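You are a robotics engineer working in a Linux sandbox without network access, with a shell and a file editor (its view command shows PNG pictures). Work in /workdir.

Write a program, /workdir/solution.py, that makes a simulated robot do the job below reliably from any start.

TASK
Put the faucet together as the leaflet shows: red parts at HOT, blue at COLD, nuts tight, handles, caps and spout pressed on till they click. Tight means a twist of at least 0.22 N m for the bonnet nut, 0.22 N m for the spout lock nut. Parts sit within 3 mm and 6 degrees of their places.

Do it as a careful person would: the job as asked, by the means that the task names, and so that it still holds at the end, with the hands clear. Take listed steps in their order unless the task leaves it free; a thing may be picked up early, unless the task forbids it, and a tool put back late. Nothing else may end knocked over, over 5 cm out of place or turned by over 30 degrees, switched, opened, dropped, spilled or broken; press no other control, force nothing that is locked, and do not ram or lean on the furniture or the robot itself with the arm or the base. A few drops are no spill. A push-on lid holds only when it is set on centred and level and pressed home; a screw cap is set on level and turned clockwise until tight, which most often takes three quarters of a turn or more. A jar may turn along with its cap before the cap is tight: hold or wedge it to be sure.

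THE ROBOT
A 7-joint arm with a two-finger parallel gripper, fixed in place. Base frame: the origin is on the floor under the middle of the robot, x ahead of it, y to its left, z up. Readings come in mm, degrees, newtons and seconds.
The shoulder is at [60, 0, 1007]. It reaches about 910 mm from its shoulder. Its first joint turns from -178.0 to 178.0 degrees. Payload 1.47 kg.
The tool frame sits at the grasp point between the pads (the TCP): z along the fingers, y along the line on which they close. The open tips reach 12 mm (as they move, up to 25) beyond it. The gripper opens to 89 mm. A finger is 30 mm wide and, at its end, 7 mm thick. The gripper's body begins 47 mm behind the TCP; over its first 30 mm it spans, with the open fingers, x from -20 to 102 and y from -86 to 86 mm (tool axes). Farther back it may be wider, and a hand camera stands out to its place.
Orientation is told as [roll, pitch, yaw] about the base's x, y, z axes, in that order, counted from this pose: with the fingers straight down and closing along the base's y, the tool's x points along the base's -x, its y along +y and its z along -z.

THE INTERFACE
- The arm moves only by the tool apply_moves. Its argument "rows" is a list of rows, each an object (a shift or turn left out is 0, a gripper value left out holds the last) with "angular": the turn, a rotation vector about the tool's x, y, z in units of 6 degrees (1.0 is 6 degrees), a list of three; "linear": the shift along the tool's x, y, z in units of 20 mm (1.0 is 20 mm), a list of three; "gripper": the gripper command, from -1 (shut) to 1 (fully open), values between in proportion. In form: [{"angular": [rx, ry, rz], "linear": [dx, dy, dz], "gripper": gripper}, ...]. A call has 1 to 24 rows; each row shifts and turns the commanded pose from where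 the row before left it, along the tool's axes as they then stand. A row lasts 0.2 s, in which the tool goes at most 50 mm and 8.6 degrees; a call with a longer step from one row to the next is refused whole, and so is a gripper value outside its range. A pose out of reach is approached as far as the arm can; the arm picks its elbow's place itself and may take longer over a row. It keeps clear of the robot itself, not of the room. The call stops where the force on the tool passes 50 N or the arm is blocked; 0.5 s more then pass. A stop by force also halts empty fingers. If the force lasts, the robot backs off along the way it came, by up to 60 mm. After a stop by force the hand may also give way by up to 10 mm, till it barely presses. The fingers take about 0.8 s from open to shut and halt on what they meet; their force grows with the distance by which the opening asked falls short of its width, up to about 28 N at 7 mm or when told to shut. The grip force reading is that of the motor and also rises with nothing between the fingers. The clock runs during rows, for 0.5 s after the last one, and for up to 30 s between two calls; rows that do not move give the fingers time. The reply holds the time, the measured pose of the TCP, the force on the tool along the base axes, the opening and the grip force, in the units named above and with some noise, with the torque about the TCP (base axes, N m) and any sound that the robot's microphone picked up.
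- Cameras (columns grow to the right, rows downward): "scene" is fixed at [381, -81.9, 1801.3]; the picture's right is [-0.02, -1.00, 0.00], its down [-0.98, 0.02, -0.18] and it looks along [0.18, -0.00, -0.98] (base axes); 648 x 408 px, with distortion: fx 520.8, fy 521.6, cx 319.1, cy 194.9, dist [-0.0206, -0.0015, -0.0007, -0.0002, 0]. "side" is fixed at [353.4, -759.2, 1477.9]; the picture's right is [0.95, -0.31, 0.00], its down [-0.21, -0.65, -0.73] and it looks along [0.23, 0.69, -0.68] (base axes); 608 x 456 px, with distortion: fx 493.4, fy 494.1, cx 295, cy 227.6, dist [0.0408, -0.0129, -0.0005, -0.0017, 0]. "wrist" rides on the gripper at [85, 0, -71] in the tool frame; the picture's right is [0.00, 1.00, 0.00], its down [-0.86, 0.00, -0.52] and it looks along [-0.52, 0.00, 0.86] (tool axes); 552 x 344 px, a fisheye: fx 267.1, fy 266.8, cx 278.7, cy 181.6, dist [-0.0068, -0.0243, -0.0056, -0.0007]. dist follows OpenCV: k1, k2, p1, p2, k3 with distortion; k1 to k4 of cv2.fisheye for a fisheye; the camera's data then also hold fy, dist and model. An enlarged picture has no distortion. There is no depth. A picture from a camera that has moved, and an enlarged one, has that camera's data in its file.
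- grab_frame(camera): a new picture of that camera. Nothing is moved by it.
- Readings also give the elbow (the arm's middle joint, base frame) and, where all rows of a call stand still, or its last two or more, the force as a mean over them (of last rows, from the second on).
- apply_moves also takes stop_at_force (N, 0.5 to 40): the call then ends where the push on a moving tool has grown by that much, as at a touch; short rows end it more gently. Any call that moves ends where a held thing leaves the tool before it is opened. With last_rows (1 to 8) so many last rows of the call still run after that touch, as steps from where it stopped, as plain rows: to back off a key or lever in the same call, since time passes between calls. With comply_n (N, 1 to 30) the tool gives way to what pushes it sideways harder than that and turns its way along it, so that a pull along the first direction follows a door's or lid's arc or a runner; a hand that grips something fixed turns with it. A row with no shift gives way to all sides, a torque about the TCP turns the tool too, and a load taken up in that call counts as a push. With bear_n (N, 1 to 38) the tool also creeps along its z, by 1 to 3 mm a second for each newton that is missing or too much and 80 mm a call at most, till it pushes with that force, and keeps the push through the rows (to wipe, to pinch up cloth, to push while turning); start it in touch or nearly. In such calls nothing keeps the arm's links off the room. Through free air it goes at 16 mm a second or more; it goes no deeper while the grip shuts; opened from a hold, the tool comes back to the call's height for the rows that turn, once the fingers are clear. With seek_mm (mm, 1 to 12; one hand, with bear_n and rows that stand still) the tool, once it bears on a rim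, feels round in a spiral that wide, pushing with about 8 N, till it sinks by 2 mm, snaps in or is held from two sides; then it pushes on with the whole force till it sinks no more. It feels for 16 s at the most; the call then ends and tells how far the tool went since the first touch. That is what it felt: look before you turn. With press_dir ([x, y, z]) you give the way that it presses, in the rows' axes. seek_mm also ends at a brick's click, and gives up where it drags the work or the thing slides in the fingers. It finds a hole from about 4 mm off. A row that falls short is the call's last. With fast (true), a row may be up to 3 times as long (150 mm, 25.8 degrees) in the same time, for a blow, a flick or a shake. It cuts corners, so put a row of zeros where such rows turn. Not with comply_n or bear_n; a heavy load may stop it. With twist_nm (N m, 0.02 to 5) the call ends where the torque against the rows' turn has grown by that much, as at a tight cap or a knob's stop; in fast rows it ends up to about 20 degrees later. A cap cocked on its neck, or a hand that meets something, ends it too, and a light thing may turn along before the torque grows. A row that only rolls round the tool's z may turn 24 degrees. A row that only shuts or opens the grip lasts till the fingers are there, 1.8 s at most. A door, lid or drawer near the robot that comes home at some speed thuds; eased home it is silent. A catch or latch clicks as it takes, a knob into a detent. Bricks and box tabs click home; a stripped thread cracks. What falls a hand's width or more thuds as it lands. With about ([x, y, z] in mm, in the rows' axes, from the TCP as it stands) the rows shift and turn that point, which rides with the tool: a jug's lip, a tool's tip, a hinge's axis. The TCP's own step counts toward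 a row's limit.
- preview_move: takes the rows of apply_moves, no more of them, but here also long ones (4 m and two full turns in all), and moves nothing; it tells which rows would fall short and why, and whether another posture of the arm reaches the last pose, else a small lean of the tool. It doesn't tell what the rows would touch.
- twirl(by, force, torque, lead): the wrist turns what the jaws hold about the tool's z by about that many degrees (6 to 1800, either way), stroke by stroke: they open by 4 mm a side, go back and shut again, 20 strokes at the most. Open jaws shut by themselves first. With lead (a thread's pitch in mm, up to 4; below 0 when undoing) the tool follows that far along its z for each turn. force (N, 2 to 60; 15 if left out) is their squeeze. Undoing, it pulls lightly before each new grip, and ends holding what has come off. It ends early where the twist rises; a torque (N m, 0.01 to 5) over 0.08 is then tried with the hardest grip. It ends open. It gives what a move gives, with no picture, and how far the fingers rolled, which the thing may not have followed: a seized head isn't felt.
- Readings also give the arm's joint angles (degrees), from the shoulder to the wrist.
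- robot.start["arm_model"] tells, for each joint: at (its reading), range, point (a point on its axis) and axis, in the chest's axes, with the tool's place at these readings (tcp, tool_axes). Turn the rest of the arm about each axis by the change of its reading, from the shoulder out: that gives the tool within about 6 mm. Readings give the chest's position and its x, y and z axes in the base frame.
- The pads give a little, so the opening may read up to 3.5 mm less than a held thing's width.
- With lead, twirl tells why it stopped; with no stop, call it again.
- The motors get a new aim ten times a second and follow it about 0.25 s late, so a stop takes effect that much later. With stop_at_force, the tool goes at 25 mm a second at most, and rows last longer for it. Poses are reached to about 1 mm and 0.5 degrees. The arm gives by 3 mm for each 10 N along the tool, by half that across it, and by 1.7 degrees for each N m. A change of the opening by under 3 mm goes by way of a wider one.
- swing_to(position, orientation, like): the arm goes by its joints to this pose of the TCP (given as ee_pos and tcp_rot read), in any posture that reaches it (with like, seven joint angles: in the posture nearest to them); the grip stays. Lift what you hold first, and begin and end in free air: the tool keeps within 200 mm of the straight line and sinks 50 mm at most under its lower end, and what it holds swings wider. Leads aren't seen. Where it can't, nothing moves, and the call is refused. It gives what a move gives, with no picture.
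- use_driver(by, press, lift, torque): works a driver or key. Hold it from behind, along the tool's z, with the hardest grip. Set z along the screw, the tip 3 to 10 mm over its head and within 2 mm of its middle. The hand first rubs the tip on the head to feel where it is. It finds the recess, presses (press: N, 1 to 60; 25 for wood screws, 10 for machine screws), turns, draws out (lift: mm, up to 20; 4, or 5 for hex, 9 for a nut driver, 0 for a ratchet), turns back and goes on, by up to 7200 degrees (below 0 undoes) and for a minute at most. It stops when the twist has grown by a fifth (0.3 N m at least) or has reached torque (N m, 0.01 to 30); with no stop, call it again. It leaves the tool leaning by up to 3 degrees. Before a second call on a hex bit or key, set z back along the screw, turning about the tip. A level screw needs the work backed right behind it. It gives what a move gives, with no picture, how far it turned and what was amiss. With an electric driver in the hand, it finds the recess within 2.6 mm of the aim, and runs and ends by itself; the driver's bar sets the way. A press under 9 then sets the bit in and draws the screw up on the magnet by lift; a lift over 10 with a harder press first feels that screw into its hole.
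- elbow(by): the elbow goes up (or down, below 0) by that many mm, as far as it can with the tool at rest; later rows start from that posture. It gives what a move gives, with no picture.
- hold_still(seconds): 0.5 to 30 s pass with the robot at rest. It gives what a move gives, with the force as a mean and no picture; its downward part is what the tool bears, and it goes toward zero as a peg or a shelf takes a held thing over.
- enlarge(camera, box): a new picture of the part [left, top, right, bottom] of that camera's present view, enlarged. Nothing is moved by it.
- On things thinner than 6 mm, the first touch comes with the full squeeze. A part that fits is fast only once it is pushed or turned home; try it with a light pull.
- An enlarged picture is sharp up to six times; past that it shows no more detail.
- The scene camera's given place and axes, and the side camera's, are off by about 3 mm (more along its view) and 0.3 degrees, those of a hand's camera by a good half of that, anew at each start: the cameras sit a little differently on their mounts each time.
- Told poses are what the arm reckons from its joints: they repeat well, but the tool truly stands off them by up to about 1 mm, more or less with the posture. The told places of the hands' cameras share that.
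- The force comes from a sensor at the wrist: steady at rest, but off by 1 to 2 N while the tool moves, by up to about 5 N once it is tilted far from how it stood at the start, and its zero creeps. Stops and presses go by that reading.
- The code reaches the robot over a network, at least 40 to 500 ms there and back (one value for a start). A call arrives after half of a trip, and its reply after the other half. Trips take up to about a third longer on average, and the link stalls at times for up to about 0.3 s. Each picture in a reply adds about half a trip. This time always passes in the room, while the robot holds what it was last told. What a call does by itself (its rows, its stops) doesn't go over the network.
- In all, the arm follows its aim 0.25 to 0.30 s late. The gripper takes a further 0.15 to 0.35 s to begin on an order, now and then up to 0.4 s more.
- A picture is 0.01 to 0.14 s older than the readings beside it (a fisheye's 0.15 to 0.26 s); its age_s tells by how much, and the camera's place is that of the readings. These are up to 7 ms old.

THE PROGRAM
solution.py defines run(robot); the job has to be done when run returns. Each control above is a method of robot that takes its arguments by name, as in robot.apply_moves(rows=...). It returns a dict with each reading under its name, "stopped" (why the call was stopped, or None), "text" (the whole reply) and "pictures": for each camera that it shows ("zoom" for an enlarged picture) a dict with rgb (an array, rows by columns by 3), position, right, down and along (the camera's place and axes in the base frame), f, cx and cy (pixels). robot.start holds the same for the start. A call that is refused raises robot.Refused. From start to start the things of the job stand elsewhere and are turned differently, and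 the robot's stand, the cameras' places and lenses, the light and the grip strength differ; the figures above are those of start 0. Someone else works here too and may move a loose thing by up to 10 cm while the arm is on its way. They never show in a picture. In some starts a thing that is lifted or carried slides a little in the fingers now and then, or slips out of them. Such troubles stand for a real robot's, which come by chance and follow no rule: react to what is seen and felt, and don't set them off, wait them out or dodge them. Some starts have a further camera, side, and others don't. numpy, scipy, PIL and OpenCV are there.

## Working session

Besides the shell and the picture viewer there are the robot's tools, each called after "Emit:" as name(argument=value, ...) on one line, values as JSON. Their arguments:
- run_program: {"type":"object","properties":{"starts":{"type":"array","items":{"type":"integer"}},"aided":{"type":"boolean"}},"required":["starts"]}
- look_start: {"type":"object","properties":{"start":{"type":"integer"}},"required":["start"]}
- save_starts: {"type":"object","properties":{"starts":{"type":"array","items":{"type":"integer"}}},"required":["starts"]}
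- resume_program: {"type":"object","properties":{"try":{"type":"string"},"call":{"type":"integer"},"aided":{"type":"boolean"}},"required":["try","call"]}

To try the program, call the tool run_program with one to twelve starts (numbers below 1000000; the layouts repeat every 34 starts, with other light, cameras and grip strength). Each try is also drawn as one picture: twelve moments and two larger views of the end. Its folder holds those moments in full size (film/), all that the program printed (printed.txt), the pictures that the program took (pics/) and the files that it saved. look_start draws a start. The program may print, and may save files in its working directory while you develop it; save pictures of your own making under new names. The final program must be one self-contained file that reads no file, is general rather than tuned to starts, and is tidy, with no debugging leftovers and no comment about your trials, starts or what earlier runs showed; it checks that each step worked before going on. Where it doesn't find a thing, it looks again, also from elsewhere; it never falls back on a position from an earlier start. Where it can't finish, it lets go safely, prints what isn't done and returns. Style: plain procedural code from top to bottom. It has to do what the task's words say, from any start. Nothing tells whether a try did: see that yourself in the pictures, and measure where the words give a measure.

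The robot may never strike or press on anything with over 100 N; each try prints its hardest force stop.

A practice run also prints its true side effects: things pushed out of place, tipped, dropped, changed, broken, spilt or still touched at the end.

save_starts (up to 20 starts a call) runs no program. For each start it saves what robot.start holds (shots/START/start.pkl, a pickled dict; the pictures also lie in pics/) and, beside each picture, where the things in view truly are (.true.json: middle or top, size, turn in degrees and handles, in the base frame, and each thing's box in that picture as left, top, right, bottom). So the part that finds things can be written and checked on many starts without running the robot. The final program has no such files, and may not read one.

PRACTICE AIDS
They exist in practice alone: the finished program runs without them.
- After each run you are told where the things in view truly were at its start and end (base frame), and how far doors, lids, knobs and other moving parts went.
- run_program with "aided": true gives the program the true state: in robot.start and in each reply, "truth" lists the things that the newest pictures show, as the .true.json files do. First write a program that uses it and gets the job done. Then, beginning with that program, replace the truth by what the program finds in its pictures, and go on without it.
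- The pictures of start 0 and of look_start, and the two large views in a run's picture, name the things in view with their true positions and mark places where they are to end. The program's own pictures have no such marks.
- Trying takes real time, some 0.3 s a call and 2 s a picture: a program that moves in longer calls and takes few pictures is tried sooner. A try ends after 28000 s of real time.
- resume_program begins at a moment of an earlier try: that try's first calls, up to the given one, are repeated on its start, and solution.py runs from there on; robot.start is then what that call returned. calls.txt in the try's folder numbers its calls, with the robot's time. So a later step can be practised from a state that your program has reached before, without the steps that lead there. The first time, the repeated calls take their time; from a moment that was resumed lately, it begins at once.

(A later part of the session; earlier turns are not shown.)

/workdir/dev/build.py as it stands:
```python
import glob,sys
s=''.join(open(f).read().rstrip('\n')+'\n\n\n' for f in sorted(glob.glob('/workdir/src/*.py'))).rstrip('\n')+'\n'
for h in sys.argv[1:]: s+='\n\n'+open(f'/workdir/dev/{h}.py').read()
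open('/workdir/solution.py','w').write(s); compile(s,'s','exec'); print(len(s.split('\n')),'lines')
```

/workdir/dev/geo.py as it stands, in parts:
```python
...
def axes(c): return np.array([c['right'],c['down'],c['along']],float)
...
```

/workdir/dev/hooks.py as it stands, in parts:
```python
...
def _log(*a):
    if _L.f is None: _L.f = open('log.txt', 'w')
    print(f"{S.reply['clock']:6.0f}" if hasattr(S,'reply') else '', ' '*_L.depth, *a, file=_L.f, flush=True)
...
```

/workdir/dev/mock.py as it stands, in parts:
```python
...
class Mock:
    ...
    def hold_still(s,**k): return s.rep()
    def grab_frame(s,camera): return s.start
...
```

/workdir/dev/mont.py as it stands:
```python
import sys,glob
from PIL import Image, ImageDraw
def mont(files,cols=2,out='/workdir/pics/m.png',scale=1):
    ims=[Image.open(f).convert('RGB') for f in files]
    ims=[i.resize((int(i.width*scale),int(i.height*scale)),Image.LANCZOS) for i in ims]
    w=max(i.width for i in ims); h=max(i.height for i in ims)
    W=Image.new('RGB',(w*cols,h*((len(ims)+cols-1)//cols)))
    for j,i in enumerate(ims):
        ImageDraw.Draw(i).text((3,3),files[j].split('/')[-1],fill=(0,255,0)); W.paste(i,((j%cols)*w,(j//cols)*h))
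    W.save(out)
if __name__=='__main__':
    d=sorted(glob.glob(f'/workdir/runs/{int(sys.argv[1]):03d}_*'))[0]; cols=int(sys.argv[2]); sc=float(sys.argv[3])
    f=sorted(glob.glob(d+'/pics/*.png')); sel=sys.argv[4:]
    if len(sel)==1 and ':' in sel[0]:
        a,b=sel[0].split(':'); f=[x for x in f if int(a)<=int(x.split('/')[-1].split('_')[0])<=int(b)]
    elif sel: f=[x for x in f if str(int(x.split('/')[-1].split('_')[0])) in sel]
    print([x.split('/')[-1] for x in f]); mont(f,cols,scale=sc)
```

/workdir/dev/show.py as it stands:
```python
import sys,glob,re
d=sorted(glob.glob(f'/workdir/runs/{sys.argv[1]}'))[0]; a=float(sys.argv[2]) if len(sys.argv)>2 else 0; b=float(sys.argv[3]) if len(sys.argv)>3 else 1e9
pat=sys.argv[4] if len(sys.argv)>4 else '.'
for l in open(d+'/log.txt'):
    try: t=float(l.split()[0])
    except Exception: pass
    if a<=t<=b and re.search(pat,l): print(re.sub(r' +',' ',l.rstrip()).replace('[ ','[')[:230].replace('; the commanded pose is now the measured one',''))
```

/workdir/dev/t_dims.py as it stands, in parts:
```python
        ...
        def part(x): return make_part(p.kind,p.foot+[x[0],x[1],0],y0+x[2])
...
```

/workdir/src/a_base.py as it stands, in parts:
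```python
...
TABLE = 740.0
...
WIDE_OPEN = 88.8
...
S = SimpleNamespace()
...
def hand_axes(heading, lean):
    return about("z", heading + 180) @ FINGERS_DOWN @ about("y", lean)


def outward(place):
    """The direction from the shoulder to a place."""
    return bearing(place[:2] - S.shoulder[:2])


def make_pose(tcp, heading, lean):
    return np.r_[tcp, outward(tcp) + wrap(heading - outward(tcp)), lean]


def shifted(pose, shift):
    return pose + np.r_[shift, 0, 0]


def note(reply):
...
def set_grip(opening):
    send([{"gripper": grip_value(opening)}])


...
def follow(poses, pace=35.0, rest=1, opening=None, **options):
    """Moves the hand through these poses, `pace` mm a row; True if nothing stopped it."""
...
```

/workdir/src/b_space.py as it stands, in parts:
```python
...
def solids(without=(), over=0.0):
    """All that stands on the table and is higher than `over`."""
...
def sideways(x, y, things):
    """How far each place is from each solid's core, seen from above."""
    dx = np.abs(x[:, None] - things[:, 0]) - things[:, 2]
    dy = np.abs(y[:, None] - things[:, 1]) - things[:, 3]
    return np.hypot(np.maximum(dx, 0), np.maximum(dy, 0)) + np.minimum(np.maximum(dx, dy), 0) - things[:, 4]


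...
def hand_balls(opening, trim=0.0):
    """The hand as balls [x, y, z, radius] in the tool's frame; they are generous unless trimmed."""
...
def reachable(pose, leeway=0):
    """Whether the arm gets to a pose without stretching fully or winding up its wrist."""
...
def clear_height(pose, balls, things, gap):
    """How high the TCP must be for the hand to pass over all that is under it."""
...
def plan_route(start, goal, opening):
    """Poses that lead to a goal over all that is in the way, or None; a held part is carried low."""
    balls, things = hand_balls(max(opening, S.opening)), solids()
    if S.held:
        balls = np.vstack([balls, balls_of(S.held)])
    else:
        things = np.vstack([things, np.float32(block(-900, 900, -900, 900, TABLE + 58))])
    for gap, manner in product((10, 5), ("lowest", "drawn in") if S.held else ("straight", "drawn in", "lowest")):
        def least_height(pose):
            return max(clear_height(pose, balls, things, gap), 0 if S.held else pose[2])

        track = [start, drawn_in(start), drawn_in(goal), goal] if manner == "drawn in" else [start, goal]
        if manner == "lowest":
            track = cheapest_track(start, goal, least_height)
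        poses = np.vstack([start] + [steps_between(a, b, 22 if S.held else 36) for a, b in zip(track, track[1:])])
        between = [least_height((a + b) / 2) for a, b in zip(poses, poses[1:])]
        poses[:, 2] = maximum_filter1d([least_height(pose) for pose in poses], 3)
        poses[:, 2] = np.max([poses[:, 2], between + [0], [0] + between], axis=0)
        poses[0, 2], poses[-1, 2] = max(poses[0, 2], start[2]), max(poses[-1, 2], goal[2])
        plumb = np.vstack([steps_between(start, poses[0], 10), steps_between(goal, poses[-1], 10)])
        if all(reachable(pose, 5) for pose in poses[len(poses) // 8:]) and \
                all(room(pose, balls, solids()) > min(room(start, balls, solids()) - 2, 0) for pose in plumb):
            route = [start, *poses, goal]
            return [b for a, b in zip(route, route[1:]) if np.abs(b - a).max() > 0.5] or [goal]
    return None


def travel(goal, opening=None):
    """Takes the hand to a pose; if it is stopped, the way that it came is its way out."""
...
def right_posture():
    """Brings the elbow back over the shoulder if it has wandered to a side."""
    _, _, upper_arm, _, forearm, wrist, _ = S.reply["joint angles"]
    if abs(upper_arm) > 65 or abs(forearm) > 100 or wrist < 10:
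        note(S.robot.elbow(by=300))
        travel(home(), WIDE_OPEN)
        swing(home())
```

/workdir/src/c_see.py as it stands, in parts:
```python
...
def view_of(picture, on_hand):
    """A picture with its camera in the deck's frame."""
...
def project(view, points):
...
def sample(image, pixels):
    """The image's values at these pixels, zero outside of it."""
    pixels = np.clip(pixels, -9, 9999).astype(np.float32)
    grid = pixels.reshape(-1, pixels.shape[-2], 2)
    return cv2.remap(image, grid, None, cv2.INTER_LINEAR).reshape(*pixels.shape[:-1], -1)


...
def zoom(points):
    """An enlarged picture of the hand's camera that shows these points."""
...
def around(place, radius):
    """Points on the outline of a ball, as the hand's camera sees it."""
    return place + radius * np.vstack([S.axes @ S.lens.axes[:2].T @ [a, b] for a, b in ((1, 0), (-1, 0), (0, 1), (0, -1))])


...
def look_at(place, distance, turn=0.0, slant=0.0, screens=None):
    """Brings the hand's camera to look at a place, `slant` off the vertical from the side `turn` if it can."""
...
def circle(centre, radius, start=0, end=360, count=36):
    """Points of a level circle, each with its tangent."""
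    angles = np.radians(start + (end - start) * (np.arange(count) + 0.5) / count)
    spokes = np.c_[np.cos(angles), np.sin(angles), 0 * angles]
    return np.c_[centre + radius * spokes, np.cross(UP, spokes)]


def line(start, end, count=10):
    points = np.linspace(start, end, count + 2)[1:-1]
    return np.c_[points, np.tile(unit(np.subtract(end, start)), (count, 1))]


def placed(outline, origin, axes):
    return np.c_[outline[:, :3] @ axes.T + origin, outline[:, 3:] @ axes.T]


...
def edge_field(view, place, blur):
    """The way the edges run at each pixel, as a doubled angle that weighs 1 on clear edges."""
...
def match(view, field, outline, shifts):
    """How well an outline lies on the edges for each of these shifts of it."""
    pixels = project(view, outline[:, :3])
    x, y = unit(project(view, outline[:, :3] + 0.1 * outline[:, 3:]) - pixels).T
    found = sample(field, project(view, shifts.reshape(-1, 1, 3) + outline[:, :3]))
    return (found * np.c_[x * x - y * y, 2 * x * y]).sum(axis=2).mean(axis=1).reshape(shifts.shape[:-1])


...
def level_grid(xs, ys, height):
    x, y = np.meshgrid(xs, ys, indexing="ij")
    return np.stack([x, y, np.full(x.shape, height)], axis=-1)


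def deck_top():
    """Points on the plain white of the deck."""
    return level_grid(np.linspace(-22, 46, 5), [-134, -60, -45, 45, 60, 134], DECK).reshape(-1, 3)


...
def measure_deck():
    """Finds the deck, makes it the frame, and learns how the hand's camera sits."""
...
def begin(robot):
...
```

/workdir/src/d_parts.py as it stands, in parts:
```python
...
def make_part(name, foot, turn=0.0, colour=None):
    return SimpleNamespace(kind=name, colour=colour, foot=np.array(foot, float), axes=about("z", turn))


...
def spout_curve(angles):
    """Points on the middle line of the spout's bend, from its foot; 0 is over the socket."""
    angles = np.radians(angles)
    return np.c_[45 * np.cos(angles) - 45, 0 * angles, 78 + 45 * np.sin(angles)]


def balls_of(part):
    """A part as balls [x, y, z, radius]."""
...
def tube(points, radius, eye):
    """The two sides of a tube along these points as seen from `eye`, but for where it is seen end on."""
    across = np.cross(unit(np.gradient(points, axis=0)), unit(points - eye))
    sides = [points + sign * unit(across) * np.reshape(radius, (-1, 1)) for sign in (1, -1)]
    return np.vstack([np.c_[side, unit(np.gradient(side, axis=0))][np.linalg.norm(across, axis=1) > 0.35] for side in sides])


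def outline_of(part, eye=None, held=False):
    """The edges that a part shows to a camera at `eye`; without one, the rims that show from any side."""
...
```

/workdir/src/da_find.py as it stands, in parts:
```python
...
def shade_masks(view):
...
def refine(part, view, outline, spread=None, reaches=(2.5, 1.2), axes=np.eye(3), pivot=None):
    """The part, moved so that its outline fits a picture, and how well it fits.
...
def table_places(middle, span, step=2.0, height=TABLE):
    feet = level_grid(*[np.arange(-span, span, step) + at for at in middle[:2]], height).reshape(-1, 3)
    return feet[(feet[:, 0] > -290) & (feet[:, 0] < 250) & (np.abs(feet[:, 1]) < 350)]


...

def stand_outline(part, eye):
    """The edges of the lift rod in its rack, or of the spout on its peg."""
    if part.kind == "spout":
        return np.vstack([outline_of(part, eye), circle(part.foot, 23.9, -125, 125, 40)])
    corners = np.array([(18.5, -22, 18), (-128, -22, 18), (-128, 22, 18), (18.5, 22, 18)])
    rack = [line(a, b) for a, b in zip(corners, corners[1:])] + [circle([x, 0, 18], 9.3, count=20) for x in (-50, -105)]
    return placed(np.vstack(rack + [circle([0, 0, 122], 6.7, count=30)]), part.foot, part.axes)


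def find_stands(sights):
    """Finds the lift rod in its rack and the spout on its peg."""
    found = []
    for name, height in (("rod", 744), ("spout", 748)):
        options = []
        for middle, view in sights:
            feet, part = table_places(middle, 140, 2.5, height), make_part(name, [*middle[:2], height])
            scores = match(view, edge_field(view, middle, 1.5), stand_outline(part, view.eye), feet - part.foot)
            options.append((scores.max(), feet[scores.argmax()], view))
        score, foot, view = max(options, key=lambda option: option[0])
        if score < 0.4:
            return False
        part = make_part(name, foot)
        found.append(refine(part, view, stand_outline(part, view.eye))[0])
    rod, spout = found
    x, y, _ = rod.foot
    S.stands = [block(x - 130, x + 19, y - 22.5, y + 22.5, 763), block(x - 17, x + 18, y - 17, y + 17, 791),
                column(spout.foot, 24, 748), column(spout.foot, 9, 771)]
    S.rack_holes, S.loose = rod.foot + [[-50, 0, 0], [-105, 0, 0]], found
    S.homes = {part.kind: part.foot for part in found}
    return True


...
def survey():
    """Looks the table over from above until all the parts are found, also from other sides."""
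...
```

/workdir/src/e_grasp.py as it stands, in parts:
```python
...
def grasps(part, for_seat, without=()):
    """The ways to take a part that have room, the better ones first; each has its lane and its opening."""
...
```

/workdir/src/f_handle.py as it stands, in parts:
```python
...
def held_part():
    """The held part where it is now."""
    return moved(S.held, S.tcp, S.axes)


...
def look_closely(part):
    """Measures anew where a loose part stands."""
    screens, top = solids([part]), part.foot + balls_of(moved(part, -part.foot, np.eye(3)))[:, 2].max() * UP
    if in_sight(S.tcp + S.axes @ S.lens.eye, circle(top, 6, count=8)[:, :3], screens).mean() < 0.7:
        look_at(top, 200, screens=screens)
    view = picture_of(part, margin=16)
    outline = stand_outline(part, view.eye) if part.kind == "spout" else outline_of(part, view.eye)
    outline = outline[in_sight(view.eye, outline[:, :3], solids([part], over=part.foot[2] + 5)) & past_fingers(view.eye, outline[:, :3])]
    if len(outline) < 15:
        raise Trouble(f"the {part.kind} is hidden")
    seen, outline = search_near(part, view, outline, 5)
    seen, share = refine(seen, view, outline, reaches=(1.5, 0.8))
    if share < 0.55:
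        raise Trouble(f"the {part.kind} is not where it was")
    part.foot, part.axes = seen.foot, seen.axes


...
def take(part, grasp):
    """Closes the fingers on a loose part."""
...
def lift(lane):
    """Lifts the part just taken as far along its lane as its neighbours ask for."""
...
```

```bash
cd /workdir; for s in 9 10 12; do echo "--- $s"; python3 dev/show.py 025_start$s 0 9999 'deck|!!|force on the tool|reach|block|STEP|pick |swing|left the' | cut -c1-205 | awk '/STEP bonnet/{exit} {print}' | grep -v 'STEP ring at HOT' | tail -22; done
```

```text
--- 9
 50 pick ring [-106.5 145.1 740. ] pose [-106.5 145.1 763.1 -45. 0. ] side 0 slack 14
 77 == STEP ring on the middle post real 82 calls 34
 77 pick ring [-207.5 -1.4 740. ] pose [-207.2 -1.1 767.5 -90. -22. ] side 8 slack 14
 88 ~ ['stopped in row 4: the held thing left the tool'] F [-0.3 0.3 1.2] open 10.0 pose [-208.1 -1. 777.6 -90.2 -22. ]
 88 !! install Trouble the ring is not in the fingers | pose [-208.1 -1. 777.6 -90.2 -22. ] open 10.0
 126 == STEP ring on the middle post real 130 calls 54
 126 pick ring [-211.9 -0.1 740. ] pose [-218.6 -1.5 768.1 15. 42. ] side -8 slack 14
 150 !! install Trouble the ring has shifted in the fingers | pose [-5.5 -2.2 901.6 24.6 42.3] open 52.8
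 164 ~ ['out of reach, approached as far as the arm can: row 1'] F [0.1 0.4 0.2] open 62.4 pose [-111.7 123.1 834.9 -26. 41.9]
 168 swing from [86.0, 26.6, -78.6, 87.5, 25.8, 87.3, -22.9]
 200 == STEP ring on the middle post real 197 calls 81
 200 pick ring [-106.1 118.6 740. ] pose [-105.8 118.8 763.1 -45. 0. ] side 0 slack 14
 227 == STEP ring at COLD real 220 calls 91
 227 pick ring [-143.6 -257.5 740. ] pose [-146.1 -254.3 766. -45. 12. ] side 0 slack 14
 242 ~ ['stopped in row 17: the force on the tool passed its limit at 50 N (the readings are from after the stop)'] F [-0.8 -2.3 -0.8] open 54.0 pose [-40.7 -178.6 802.9 -35.2 8.2]
 242 !! install Trouble the arm was stopped on its way | pose [-40.7 -178.6 802.9 -35.2 8.2] open 54.0
 288 == STEP ring at COLD real 271 calls 115
 288 pick ring [-104.9 -270.1 740. ] pose [-108.1 -267.7 766. -30. 12. ] side 0 slack 14
 315 == STEP red cartridge at HOT real 291 calls 125
 315 pick cartridge [10.1 303.3 740. ] pose [10. 303.7 801.4 15. 0. ] side 0 slack 14
 340 == STEP blue cartridge at COLD real 312 calls 137
 340 pick cartridge [-73.7 55.1 740. ] pose [-70.7 54.8 804.1 -15. -12. ] side 0 slack 14
--- 10
 19 deck [589.2 278.4 0. ] 44.8 shoulder [-571.5 175.8 1006.9] mount [-0.7, 1.93, -2.39, -0.12, 0.13, 0.11]
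 56 pick ring [-200.8 179.3 740. ] pose [-200.8 179.3 763.1 -15. 0. ] side 0 slack 14
 94 == STEP ring on the middle post real 98 calls 37
 94 pick ring [-205. -19.4 740. ] pose [-205. -19.1 767.5 -75. -22. ] side 8 slack 14
 129 == STEP ring at COLD real 134 calls 51
 129 pick ring [-101.3 -273.1 740. ] pose [-101.2 -273. 763.1 -45. 0. ] side 0 slack 14
 144 ~ ['stopped in row 6: the force on the tool passed its limit at 67 N (the readings are from after the stop)'] F [-5.6 0.8 1.1] open 54.1 pose [-83.9 -263.5 773.7 -40.4 3.3]
 144 !! install Trouble the arm was stopped on its way | pose [-83.9 -263.5 773.7 -40.4 3.3] open 54.1
 192 == STEP ring at COLD real 190 calls 75
 192 pick ring [-115.7 -271.8 740. ] pose [-115.7 -271.7 763.1 -45. 0. ] side 0 slack 14
 210 ~ ['stopped in row 7: the force on the tool passed its limit at 66 N (the readings are from after the stop)'] F [-4.2 1.1 1.3] open 54.1 pose [-81.5 -256.5 773.2 -39. 3.6]
 210 !! install Trouble the arm was stopped on its way | pose [-81.5 -256.5 773.2 -39. 3.6] open 54.1
 259 == STEP ring at COLD real 247 calls 99
 259 pick ring [-125.7 -270.4 740. ] pose [-125.6 -270.3 763.1 -45. 0. ] side 0 slack 14
 277 ~ ['stopped in row 7: the force on the tool passed its limit at 66 N (the readings are from after the stop)'] F [-0.6 -0.3 -0.5] open 54.1 pose [-74.2 -249.7 773. -36.9 4.2]
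 277 !! install Trouble the arm was stopped on its way | pose [-74.2 -249.7 773. -36.9 4.2] open 54.1
 326 == STEP ring at COLD real 300 calls 123
 326 pick ring [-125.7 -271. 740. ] pose [-125.6 -270.9 763.1 -45. 0. ] side 0 slack 14
 356 == STEP red cartridge at HOT real 328 calls 133
 356 pick cartridge [-220.8 239.7 740. ] pose [-220.9 240. 801.4 15. 0. ] side 0 slack 14
 386 == STEP blue cartridge at COLD real 352 calls 147
 386 pick cartridge [56.7 302.1 740. ] pose [56.6 302.1 801.4 60. 0. ] side 0 slack 14
--- 12
 1 swing from [85.5, -9.9, 0.7, 105.7, 0.1, 84.2, -93.8]
 19 deck [627.3 385. 0. ] 45.0 shoulder [-673.5 128.6 1007. ] mount [-1.13, -2.39, -0.79, -0.09, 0.04, 0.07]
 59 pick ring [-119.4 212.8 740. ] pose [-119.4 212.8 763.1 30. 0. ] side 0 slack 14
 88 == STEP ring on the middle post real 86 calls 33
 88 pick ring [-225.3 -41. 740. ] pose [-224.7 -40.7 763.1 -60. 0. ] side 0 slack 14
 121 == STEP ring at COLD real 116 calls 45
 121 pick ring [-171.7 -307.7 740. ] pose [-174.3 -304.7 766. -45. 12. ] side 0 slack 14
 138 ~ ['stopped in row 14: the force on the tool passed its limit at 68 N (the readings are from after the stop)'] F [-5.7 0.1 1.8] open 54.1 pose [-52.5 -231.3 776. -34.6 14.9]
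 138 !! install Trouble the arm was stopped on its way | pose [-52.5 -231.3 776. -34.6 14.9] open 54.1
 194 == STEP ring at COLD real 179 calls 69
 194 pick ring [-205.2 -51.6 740. ] pose [-201.6 -53.3 766. -30. -12. ] side 0 slack 14
 228 == STEP red cartridge at HOT real 208 calls 80
 228 pick cartridge [-18.6 286.7 740. ] pose [-18.7 286.8 801.4 15. 0. ] side 0 slack 14
 231 ~ ['stopped in row 10: the force on the tool passed its limit at 65 N (the readings are from after the stop)'] F [-0.6 0.8 0.1] open 30.4 pose [-6.5 -18.6 866.3 -86.3 -3. ]
 231 !! take Trouble the arm was stopped on its way | pose [-6.5 -18.6 866.3 -86.3 -3. ] open 30.4
 278 == STEP red cartridge at HOT real 250 calls 97
 278 pick cartridge [-18.5 286.4 740. ] pose [-18.5 286.6 801.4 15. 0. ] side 0 slack 14
 309 == STEP blue cartridge at COLD real 271 calls 111
 309 pick cartridge [-125. 151.3 740. ] pose [-122. 151.5 804.1 -0. -12. ] side 0 slack 14
```

```bash
cd /workdir; for s in 9 10 12; do grep -h ' survey ' runs/025_start$s/log.txt | while read l; do echo "$s $(echo $l | cut -c1-6) n=$(echo $l | grep -o "('" | wc -l) $(echo $l | grep -o "('lock nut[^)]*)")"; done; done;  python3 dev/show.py 025_start1 830 900 | cut -c1-190 | head -30; python3 dev/show.py 025_start11 900 1160 | cut -c1-190 | sed -n '/STEP rod/,$p' | head -36
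```

```text
9 50 sur n=16 
9 126 su n=15 
9 200 su n=15 
9 288 su n=14 
9 668 su n=9 
9 702 su n=9 
9 736 su n=9 
9 769 su n=9 
10 56 sur n=16 
10 192 su n=14 
10 259 su n=14 
10 326 su n=14 
10 831 su n=9 
10 870 su n=9 
10 909 su n=9 
10 948 su n=9 
12 59 sur n=16 
12 194 su n=14 
12 278 su n=13 
12 660 su n=9 
12 702 su n=9 
12 743 su n=9 
12 784 su n=9 
 831 settle miss [0.8 0.1 -0.1 0.2 -0.3] pose [-2.1 -100.3 893.4 -44.8 11.5]
 833 ~ ['heard: snap'] F [0.6 -1.6 -0.5] open 46.4 pose [-1.2 -101. 878.5 -44.7 11.4]
 833 lower 4 gap 0.6 F [0.6 -1.6 -0.5] xy [0.9 -102.2] click
 836 fit 64 seated_part handle at [0.5 -102.1 847.5] d [-0.4 0. 1.5] rot [0. 0. -0.5] share 0.76 n 112
 836 == STEP red cap at HOT real 703 calls 229
 836 pick cap [-133.8 97.5 740. ] pose [-133.6 97.9 773. -30. 0. ] side 0 slack 14
 839 fit 65 look_closely cap at [-132.3 97.3 740. ] d [-0.5 -0.2 0. ] rot [0. 0. 0.] share 1.00 n 40
 845 picked open 17.6 grip 28.2 held [0.1 0.4 33.7] j [32.3, 30.3, 4.3, 109.9, -3.3, 39.9, 23.2]
 851 fit 66 measure_hold cap at [-0.4 102.3 885.7] d [-0.3 -0.3 0.4] rot [-0. -0.2 -0. ] share 0.97 n 37
 851 fit 67 measure_mate hub at [0.8 101.6 798. ] d [0.8 0. 0. ] rot [0. 0. 0.] share 1.00 n 16
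 854 settle miss [0. -0. 1.6 -0. 0.2] pose [0.8 101.6 907.6 -27.6 0.2]
 855 lower 4 gap 0.9 F [0.6 -0.6 0.7] xy [0.8 101.4]
 857 lower 11 gap 0.6 F [-0.9 -0.4 7.4] xy [1. 101.5]
 859 ~ ['heard: snap'] F [-0.1 -0.4 0.8] open 17.6 pose [1.2 101.4 900.7 -27.7 0.6]
 859 lower 3 gap -0.4 F [-0.1 -0.4 0.8] xy [1.3 101.2] click
 862 fit 68 seated_part cap at [1.2 101.4 866.7] d [-0.1 0.2 -0.3] rot [0. 0. 0.] share 1.00 n 40
 862 == STEP blue cap at COLD real 719 calls 242
 862 pick cap [-120.2 -98.9 740. ] pose [-116. -101. 775.8 -30. -12. ] side 0 slack 14
 865 fit 69 look_closely cap at [-118.5 -100.3 740. ] d [-0.3 -0.4 0. ] rot [0. 0. 0.] share 1.00 n 40
 871 !! take Trouble the cap is not in the fingers | pose [-112.4 -101.6 779.8 -30. -11.7] open 0.0
 891 survey [('rod', [60, 250, 744], 0.0), ('spout', [53, -250, 748], 0.0), ('cap', [-127, -111, 740], 0.86)]
 891 == STEP blue cap at COLD real 737 calls 254
 891 pick cap [-127. -111.1 740. ] pose [-122.8 -113.2 775.8 -30. -12. ] side 0 slack 14
 894 fit 70 look_closely cap at [-125.4 -110.8 740. ] d [-0.4 0.4 0. ] rot [0. 0. 0.] share 0.65 n 40
 900 !! take Trouble the cap is not in the fingers | pose [-121.5 -112.6 776.3 -30. -12. ] open 8.6
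 934 == STEP rod in its hole real 721 calls 242
 934 pick rod [59.3 250.1 744. ] pose [59.6 249. 872.5 15. 0. ] side 0 slack 14
 938 fit 58 look_closely rod at [59.2 250.4 744. ] d [-0. 0.4 0. ] rot [0. 0. 0.] share 0.83 n 70
 946 picked open 14.5 grip 27.8 held [0. -1.1 128.8] j [56.1, 29.3, 0.7, 93.0, -0.1, 57.6, -2.9]
 959 fit 59 measure_hold rod at [43.9 -1.7 812.1] d [6. -0.2 0.5] rot [0. 3.5 -0. ] share 0.71 n 70
 959 fit 60 measure_hold rod at [37.3 -0.6 809.9] d [-0.7 -0.1 -0.4] rot [-0. -0.1 -0. ] share 0.69 n 70
 959 fit 61 measure_hold rod at [37.7 -0.7 806.5] d [-0.3 -0.1 0.1] rot [-0. -0.1 0. ] share 0.73 n 70
 959 fit 62 measure_hold rod at [37.9 -0.8 803.2] d [-0. -0.1 0.4] rot [-0. -0.4 -0. ] share 0.73 n 70
 959 fit 63 measure_hold rod at [50.3 -2.7 811.7] d [-3. -0.2 -0. ] rot [0. -0.8 0. ] share 0.74 n 70
 959 fit 64 measure_hold rod at [24.8 1.5 811.8] d [2.2 -0.2 -0.2] rot [-0. 1.1 0. ] share 0.66 n 64
 959 fit 65 measure_hold rod at [64.5 -4.7 812.5] d [-3.9 -0.5 0.4] rot [-0. -1.3 0. ] share 0.59 n 70
 959 fit 66 measure_hold rod at [8.5 4.3 812.7] d [0.8 -0.2 0.2] rot [0. 0.2 -0. ] share 0.54 n 50
 961 settle miss [0.2 -0.1 2.8 -0.1 0.1] pose [39.4 -1.6 929. -9.6 -3.4]
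 963 lower 4 gap 45.3 F [0.4 0.4 0.4] xy [38.3 0.2]
 966 lower 11 gap 45.1 F [1. 0.4 0.9] xy [40.4 -0.1]
 968 lower 3 gap 45.2 F [1.1 0.5 0.5] xy [38.1 0.2]
 974 ease left -48.6 push [0.4 0.1 13.7]
 976 lower 3 gap 44.6 F [0.6 0.4 1.1] xy [43.6 -1.6]
 994 ~ ['the tool went since the first touch: [-4.1, -0.4, -1.3]'] F [0.2 -0.8 8.3] open 14.5 pose [41. 0.3 924.7 -8.9 -2.5]
 996 lower 3 gap 43.4 F [1.1 0. 1. ] xy [40.6 3.5]
 1001 lower 16 gap 42.6 F [0.8 0.3 1. ] xy [44.3 3.3]
 1002 lower 3 gap 42.6 F [0.4 -0.1 0.8] xy [44.1 3.2]
 1004 fit 67 measure_hold rod at [34.9 -0.2 812.3] d [-3.3 0.1 -0.1] rot [0. -1.3 0. ] share 0.80 n 69
 1004 fit 68 measure_hold rod at [37.7 -0.8 808.7] d [-0.4 0.1 0.2] rot [-0. -0. -0.] share 0.63 n 68
 1004 fit 69 measure_hold rod at [36.6 -0.7 805.7] d [-1.5 0.2 0.3] rot [0. -0.6 -0. ] share 0.62 n 68
 1004 fit 70 measure_hold rod at [35.6 -0.6 802.7] d [-2.4 0.3 0.4] rot [0. -1.4 0. ] share 0.60 n 68
 1004 fit 71 measure_hold rod at [53.5 -3. 811. ] d [-0.1 -0.3 -0.1] rot [-0. 0.3 -0. ] share 0.68 n 68
 1004 fit 72 measure_hold rod at [23.8 1.4 811.2] d [1.1 0.3 -0.1] rot [-0. 0.6 -0. ] share 0.70 n 69
 1004 fit 73 measure_hold rod at [69.3 -5.6 812.5] d [0.7 -0.4 -0.4] rot [-0. 0.7 -0. ] share 0.63 n 68
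 1004 fit 74 measure_hold rod at [8.8 4. 812.5] d [1.1 0.3 -0.1] rot [-0. 0.7 -0. ] share 0.69 n 54
 1010 settle miss [0.7 -0.8 3.2 -0. 0.2] pose [39.7 -1.6 928.7 -9.6 -2.1]
 1012 lower 4 gap 48.9 F [0.3 0.3 -0.2] xy [40.3 -1. ]
 1017 lower 11 gap 42.4 F [0.4 0.3 0.9] xy [42.7 -1.4]
 1018 lower 3 gap 42.2 F [0.8 0.6 0.7] xy [41. -1.1]
 1025 ease left -45.4 push [0.6 -0.2 13.6]
 1026 lower 3 gap 41.4 F [0.5 0.4 1.2] xy [47.5 -2.3]
```

```bash
cd /workdir; for s in 9 10 12 11; do grep -h ' survey ' runs/025_start$s/log.txt | head -1 | cut -c1-100; done; python3 dev/show.py 025_start12 215 232 | cut -c1-200; ls runs/025_start12/pics | head -20 | tr '\n' ' '; python3 - <<'E'
import sys; sys.path.insert(0,'/workdir/dev')
from mont import mont
import glob
fs=[sorted(glob.glob(f'/workdir/runs/025_start{s}/pics/*zoom*.png')) for s in (9,10,12)]
print([len(f) for f in fs]); mont([f[k] for k in (5,7) for f in fs],3,scale=0.75)
E
```

```text
    50  survey [('rod', [60, 250, 744], 0.0), ('spout', [-133, 38, 748], 0.0), ('ring', [-107, 145, 
    56  survey [('rod', [60, 250, 744], 0.0), ('spout', [-138, 25, 748], 0.0), ('collar', [-121, -38
    59  survey [('rod', [60, 250, 744], 0.0), ('spout', [-117, 25, 748], 0.0), ('collar', [-113, -46
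    41  survey [('rod', [59, 250, 744], 0.0), ('spout', [56, -250, 748], 0.0), ('collar', [-105, -38
 219 fit 11 measure_hold ring at [2.5 -100.8 836.1] d [-1.2 -1.5 0.3] rot [0. -0.1 0. ] share 0.80 n 76
 221 settle miss [0. 0.1 3.1 -0. -0.2] pose [-4.8 -105. 850.5 -132.5 -11.9]
 225 lower 4 gap -0.2 F [-0.1 0.4 0.7] xy [0. -102.]
 228 fit 12 seated_part ring at [0.2 -101.9 797.6] d [0.2 0.1 -0.4] rot [0. 0. 0.] share 0.80 n 76
 228 == STEP red cartridge at HOT real 208 calls 80
 228 pick cartridge [-18.6 286.7 740. ] pose [-18.7 286.8 801.4 15. 0. ] side 0 slack 14
 231 ~ ['stopped in row 10: the force on the tool passed its limit at 65 N (the readings are from after the stop)'] F [-0.6 0.8 0.1] open 30.4 pose [-6.5 -18.6 866.3 -86.3 -3. ]
 231 !! take Trouble the arm was stopped on its way | pose [-6.5 -18.6 866.3 -86.3 -3. ] open 30.4
000_scene.json 000_scene.png 000_side.json 000_side.png 000_wrist.json 000_wrist.png 002_wrist.json 002_wrist.png 003_scene.json 003_scene.png 007_wrist.json 007_wrist.png 008_zoom.json 008_zoom.png 010_zoom.json 010_zoom.png 015_zoom.json 015_zoom.png 018_zoom.json 018_zoom.png [124, 123, 109]
```

View /workdir/pics/m.png

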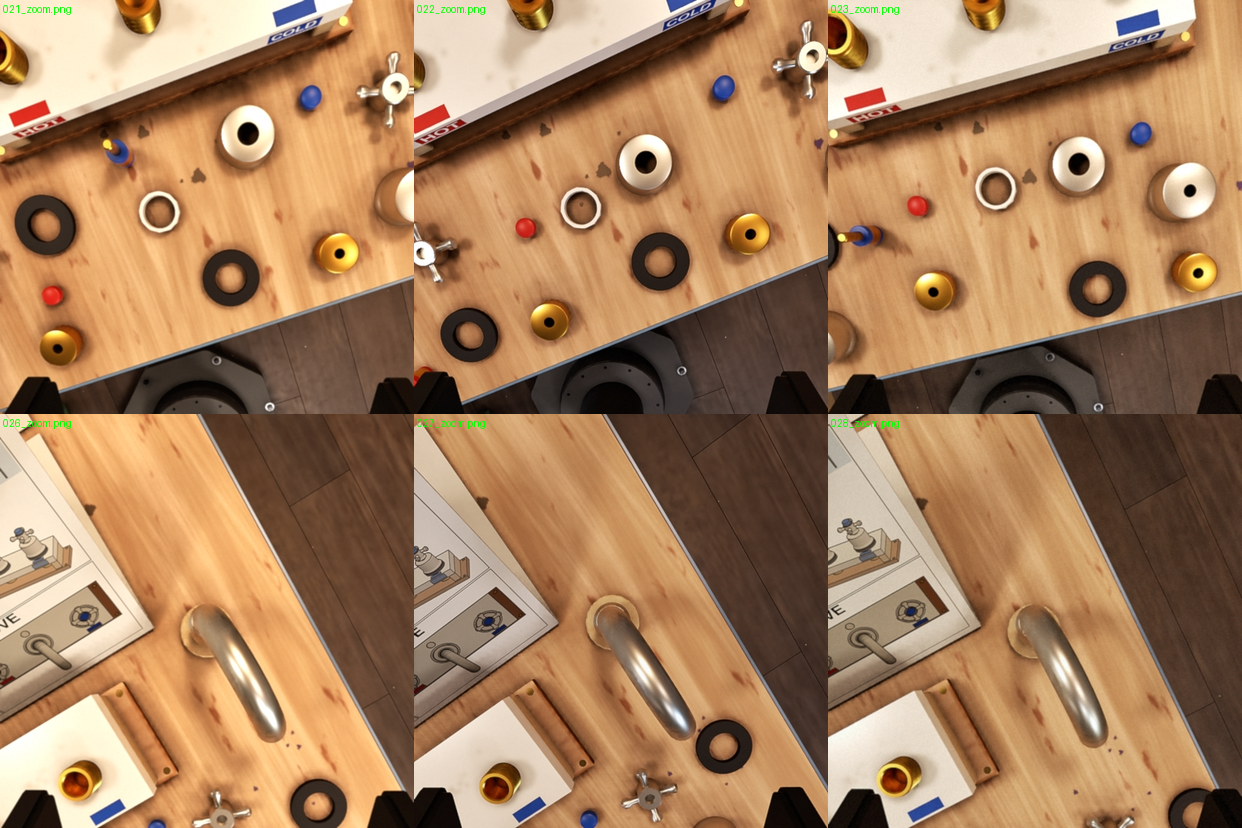

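```bash
cd /workdir; cat >> dev/lib.py <<'E'
import json,re,os
def run_views(run,first=3,count=5):
    d=sorted(glob.glob(f'/workdir/runs/{run}'))[0]; f=pickle.load(open(d+'/fits.pkl','rb'))
    S.origin,S.frame,S.mount,S.balance,S.axes=f['origin'],f['frame'],np.zeros(6),np.ones(3),np.eye(3)
    S.loose,S.fitted,S.stands,S.rack_holes=[],[],[],np.zeros((0,3))
    def load(p):
        j=json.load(open(p[:-4]+'.json')); j['rgb']=cv2.imread(p)[...,::-1]; j['position']=np.array(j['position']); return view_of(j,True)
    ps=sorted(glob.glob(d+'/pics/*zoom.png')); v=load(ps[0])
    white=np.median(sample(v.rgb,project(v,deck_top())),axis=0); S.balance=white.mean()/white
    return [load(p) for p in ps[first:first+count]]
E
cat > /tmp/t.py <<'E'
exec(open('/workdir/dev/lib.py').read())
mids=[np.array([x,y,760.]) for x,y in ((60, 250), (-150, 215), (-150, 0), (-150, -215), (50, -250))]
for run in sorted(os.path.basename(os.path.dirname(p)) for p in glob.glob('/workdir/runs/0*/fits.pkl')):
    if run[:3] in ('023','024','019','022'): continue
    V=run_views(run); out=[]
    for m,v in zip(mids,V):
        feet=table_places(m,140,2.5,748); part=make_part('spout',[*m[:2],748])
        bend=placed(tube(spout_curve(np.linspace(30,150,24)),10.5,v.eye-part.foot),part.foot,part.axes)
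        fld=edge_field(v,m,1.5); sh=feet-part.foot
        a=match(v,fld,bend,sh); b=match(v,fld,circle(part.foot,23.9,-125,125,40),sh)
        pale=sample(shade_masks(v)['pale'],project(v,feet[:,None]+spout_curve(np.linspace(50,130,9)))).mean(axis=(1,2))
        sc=(2*a+b+pale)/4; k=sc.argmax(); out.append(f"{feet[k][:2].astype(int)} {sc[k]:.2f}({a[k]:.2f},{b[k]:.2f},{pale[k]:.1f})" if sc[k]>0.42 else '-')
    print(run,*out)
E
python3 /tmp/t.py
```

```text
020_start1 [195 212] 0.53(0.55,0.01,1.0) - - [-202 -180] 0.44(0.31,0.55,0.6) [  50 -250] 0.80(0.86,0.59,0.9)
020_start13 [192 215] 0.58(0.60,0.11,1.0) - - [-225 -240] 0.46(0.24,0.40,1.0) [  57 -250] 0.88(0.88,0.82,0.9)
021_start13 [192 215] 0.59(0.63,0.12,1.0) - - [-212 -170] 0.46(0.26,0.45,0.9) [  57 -250] 0.87(0.85,0.80,1.0)
021_start2 [197 215] 0.54(0.56,0.04,1.0) [-202  227] 0.48(0.44,0.16,0.9) [-202  -27] 0.47(0.36,0.16,1.0) [-237 -237] 0.53(0.35,0.46,1.0) [  55 -247] 0.87(0.84,0.80,1.0)
025_start1 [195 212] 0.51(0.51,0.01,1.0) - - [-202 -180] 0.46(0.34,0.54,0.6) [  50 -250] 0.80(0.86,0.59,0.9)
025_start10 [160 215] 0.53(0.53,0.05,1.0) [-202  172] 0.47(0.26,0.47,0.9) [-212  -10] 0.50(0.28,0.44,1.0) [-227 -177] 0.50(0.44,0.13,1.0) [  57 -247] 0.85(0.79,0.81,1.0)
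025_start11 [192 215] 0.55(0.57,0.06,1.0) [-220  275] 0.44(0.00,0.89,0.9) - [-212 -167] 0.46(0.11,0.63,1.0) [  55 -250] 0.76(0.68,0.69,1.0)
025_start12 [197 212] 0.55(0.55,0.12,1.0) - - - [  55 -252] 0.85(0.85,0.69,1.0)
025_start4 [195 217] 0.58(0.65,0.02,1.0) [-202  237] 0.47(0.44,0.13,0.9) [-195  -15] 0.44(0.40,0.17,0.8) [-202 -180] 0.62(0.34,0.92,0.9) [  55 -247] 0.74(0.64,0.68,1.0)
025_start9 [ 57 160] 0.47(0.32,0.26,1.0) - - - [  52 -252] 0.75(0.78,0.68,0.8)
```

```bash
cd /workdir; python3 - <<'E'
def sub(p,a,b,n=1):
    s=open(p).read(); assert s.count(a)>=1,(p,a); open(p,'w').write(s.replace(a,b) if n==0 else s.replace(a,b,n))
p='src/da_find.py'; s=open(p).read()
a=s.index('def stand_outline'); b=s.index('    rod, spout = found')
s=s[:a]+'''def stand_outlines(part, eye):
    """The edges of the lift rod and of its rack, or of the spout and of its peg."""
    if part.kind == "spout":
        lines = tube(spout_curve(np.linspace(20, 160, 24)), 10.5, (eye - part.foot) @ part.axes), circle([0, 0, 0], 23.9, -125, 125, 40)
    else:
        corners = np.array([(18.5, -22, 18), (-128, -22, 18), (-128, 22, 18), (18.5, 22, 18)])
        rack = [line(a, b) for a, b in zip(corners, corners[1:])] + [circle([x, 0, 18], 9.3, count=20) for x in (-50, -105)]
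        lines = circle([0, 0, 122], 6.7, count=30), np.vstack(rack)
    return [placed(outline, part.foot, part.axes) for outline in lines]


def find_stands(sights):
    """Finds the lift rod in its rack and the spout on its peg."""
    found = []
    for name, height in (("rod", 744), ("spout", 748)):
        options = []
        for middle, view in sights:
            feet, part = table_places(middle, 140, 2.0, height), make_part(name, [*middle[:2], height])
            field = edge_field(view, middle, 1.5)
            scores = np.min([match(view, field, outline, feet - part.foot) for outline in stand_outlines(part, view.eye)], axis=0)
            options.append((scores.max(), feet[scores.argmax()], view))
        score, foot, view = max(options, key=lambda option: option[0])
        if score < 0.42:
            return False
        part = make_part(name, foot)
        found.append(refine(part, view, np.vstack(stand_outlines(part, view.eye)))[0])
'''+s[b:]
open(p,'w').write(s)
sub('src/f_handle.py','''stand_outline(part, view.eye) if part.kind == "spout" else outline_of(part, view.eye)''','''np.vstack(stand_outlines(part, view.eye)) if part.kind == "spout" else outline_of(part, view.eye)''')
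sub('src/b_space.py','''    balls, things = hand_balls(max(opening, S.opening)), solids()
    if S.held:
        balls = np.vstack([balls, balls_of(S.held)])''','''    openings = np.linspace(S.opening, opening, int(abs(opening - S.opening) / 30) + 2)
    balls, things = np.vstack([hand_balls(width) for width in openings[bool(S.held):]]), solids()
    if S.held:
        balls = np.vstack([balls, balls_of(S.held)])''')
E
cat > /tmp/t.py <<'E'
exec(open('/workdir/dev/lib.py').read())
mids=[np.array([x,y,760.]) for x,y in ((60, 250), (-150, 215), (-150, 0), (-150, -215), (50, -250))]
for run in sorted(os.path.basename(os.path.dirname(p)) for p in glob.glob('/workdir/runs/0*/fits.pkl')):
    if run[:3] in ('023','024','019','022'): continue
    V=run_views(run); out=[]
    for name,h in (('rod',744),('spout',748)):
        o=[]
        for m,v in zip(mids,V):
            feet=table_places(m,140,2.,h); part=make_part(name,[*m[:2],h]); fld=edge_field(v,m,1.5)
            o.append(np.min([match(v,fld,ol,feet-part.foot) for ol in stand_outlines(part,v.eye)],axis=0).max())
        out.append(np.array(o))
    print(run,*out)
E
python3 /tmp/t.py
cat > dev/tipper.py <<'E'
def _pack(v): return SimpleNamespace(**{**vars(v), 'rgb': cv2.imencode('.png', np.clip(v.rgb + .5, 0, 255).astype(np.uint8))[1]})
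def _truth():
    T = {}
    for p in ([-200, -330, 1150], [-200, 330, 1150]):
        travel(make_pose(np.array(p, float), outward(np.array(p)), 10), WIDE_OPEN)
        for c in ('scene', 'side', 'wrist'):
            if c in S.robot.start['pictures']:
                for t in S.robot.grab_frame(camera=c).get('truth', []): T[(t['name'], tuple(np.round(t['centre'], -1)))] = dict(t, at=S.frame.T @ (np.array(t['centre']) - S.origin))
    return list(T.values())
def _tip(part, rng, extra, lean=60):
    gs = [g for g, _ in zip(grasps(part, False), range(300))]
    g = min(gs, key=lambda g: g.lean + abs(g.pose[3] - outward(g.pose)) / 30)
    take(part, g); lift(g.lane)
    balls = np.vstack([hand_balls(S.width + 20), balls_of(S.held)]); best = []
    for s in level_grid(np.arange(-175, -100, 15.), np.arange(-240, 241, 20.), TABLE).reshape(-1, 3):
        for h in (-55, 55):
            p = make_pose(s, outward(s) + h, lean if part.kind != 'spout' else 10); p[2] = clear_height(p, balls, solids(), 6)
            wr = p[:3] - 247 * hand_axes(*p[3:])[:, 2] - S.shoulder
            if reachable(p) and np.hypot(*wr[:2]) > 300: best.append((p[2] + rng.random() * 5 - min(sideways(s[:1], s[1:2], solids()).min(), 50) / 3, p))
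    p = min(best, key=lambda b: b[0])[1]; p[2] += extra
    travel(p); hp = held_part(); set_grip(S.width + 20); S.held = None
    follow([shifted(S.pose, [0, 0, 90])]); note(S.robot.hold_still(seconds=1))
    S.loose.append(make_part('bell', [*(hp.foot + 12 * hp.axes[:, 2])[:2], TABLE])); _log('dropped', part.kind, hp.foot, S.reply['joint angles'])
def _run(robot):
    begin(robot); measure_deck(); survey(); rng = np.random.default_rng(int(abs(S.origin[1]))); seen = set(); shots = []
    print(robot.preview_move(rows=[{'linear': [0, 0, 2]}, {'angular': [0, 0, 10]}])); print(robot.preview_move(rows=[{'linear': [0, 0, 2]}, {'linear': [40, 0, 0]}, {}]))
    for part in sorted([p for p in S.loose if p.kind not in ('ring', 'lock nut')], key=lambda p: (p.kind in ('rod', 'spout'), p.foot[0])):
        try:
            right_posture()
            second = part.kind in seen; seen.add(part.kind)
            _tip(part, rng, 25 * second, 45 if part.kind in ('cartridge', 'rod') else 60)
        except (Trouble, ValueError) as e:
            _log('trouble', part.kind, e); S.held = None; S.way_out = []; set_grip(S.opening + 10); follow([shifted(S.pose, [0, 0, 90])])
    right_posture(); S.loose = []
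    for x, y in ((60, 250), (-150, 215), (-150, 0), (-150, -215), (50, -250)):
        m = np.array([x, y, 760.]); look_at(m, 350); shots.append(('survey', m, _pack(zoom(around(m, 150)))))
    T = _truth()
    for t in T:
        _log('T', t['name'], t['at'], t['tilt'], t['foot_top_z'])
        if t['tilt'] > 8 and t['at'][2] > 700:
            for turn, slant in ((0, 0), (70, 40)):
                try: look_at(t['at'], 190, turn, slant); shots.append((t['name'], t['at'], _pack(zoom(around(t['at'], 85 if t['name'] in ('lift rod', 'faucet spout') else 42)))))
                except Trouble as e: _log(e)
    _pickle.dump(dict(shots=shots, truth=T, stands=S.stands, shoulder=S.shoulder), open('tipped.pkl', 'wb'))
E
python3 dev/build.py hooks tipper
```

```text
020_start1 [0.77 0.25 0.23 0.23 0.26] [0.47 0.38 0.34 0.34 0.69]
020_start13 [0.72 0.24 0.28 0.26 0.25] [0.41 0.36 0.32 0.29 0.77]
021_start13 [0.74 0.25 0.27 0.24 0.23] [0.43 0.36 0.32 0.29 0.81]
021_start2 [0.74 0.21 0.22 0.26 0.21] [0.46 0.35 0.36 0.32 0.83]
025_start1 [0.78 0.26 0.23 0.26 0.29] [0.41 0.39 0.33 0.35 0.69]
025_start10 [0.66 0.29 0.28 0.24 0.23] [0.4  0.37 0.36 0.38 0.79]
025_start11 [0.67 0.24 0.21 0.23 0.22] [0.46 0.43 0.34 0.3  0.72]
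025_start12 [0.74 0.26 0.25 0.26 0.26] [0.48 0.34 0.34 0.31 0.7 ]
025_start4 [0.76 0.23 0.29 0.26 0.23] [0.45 0.4  0.32 0.37 0.76]
025_start9 [0.64 0.28 0.26 0.26 0.24] [0.48 0.36 0.37 0.37 0.73]
1428 lines
```

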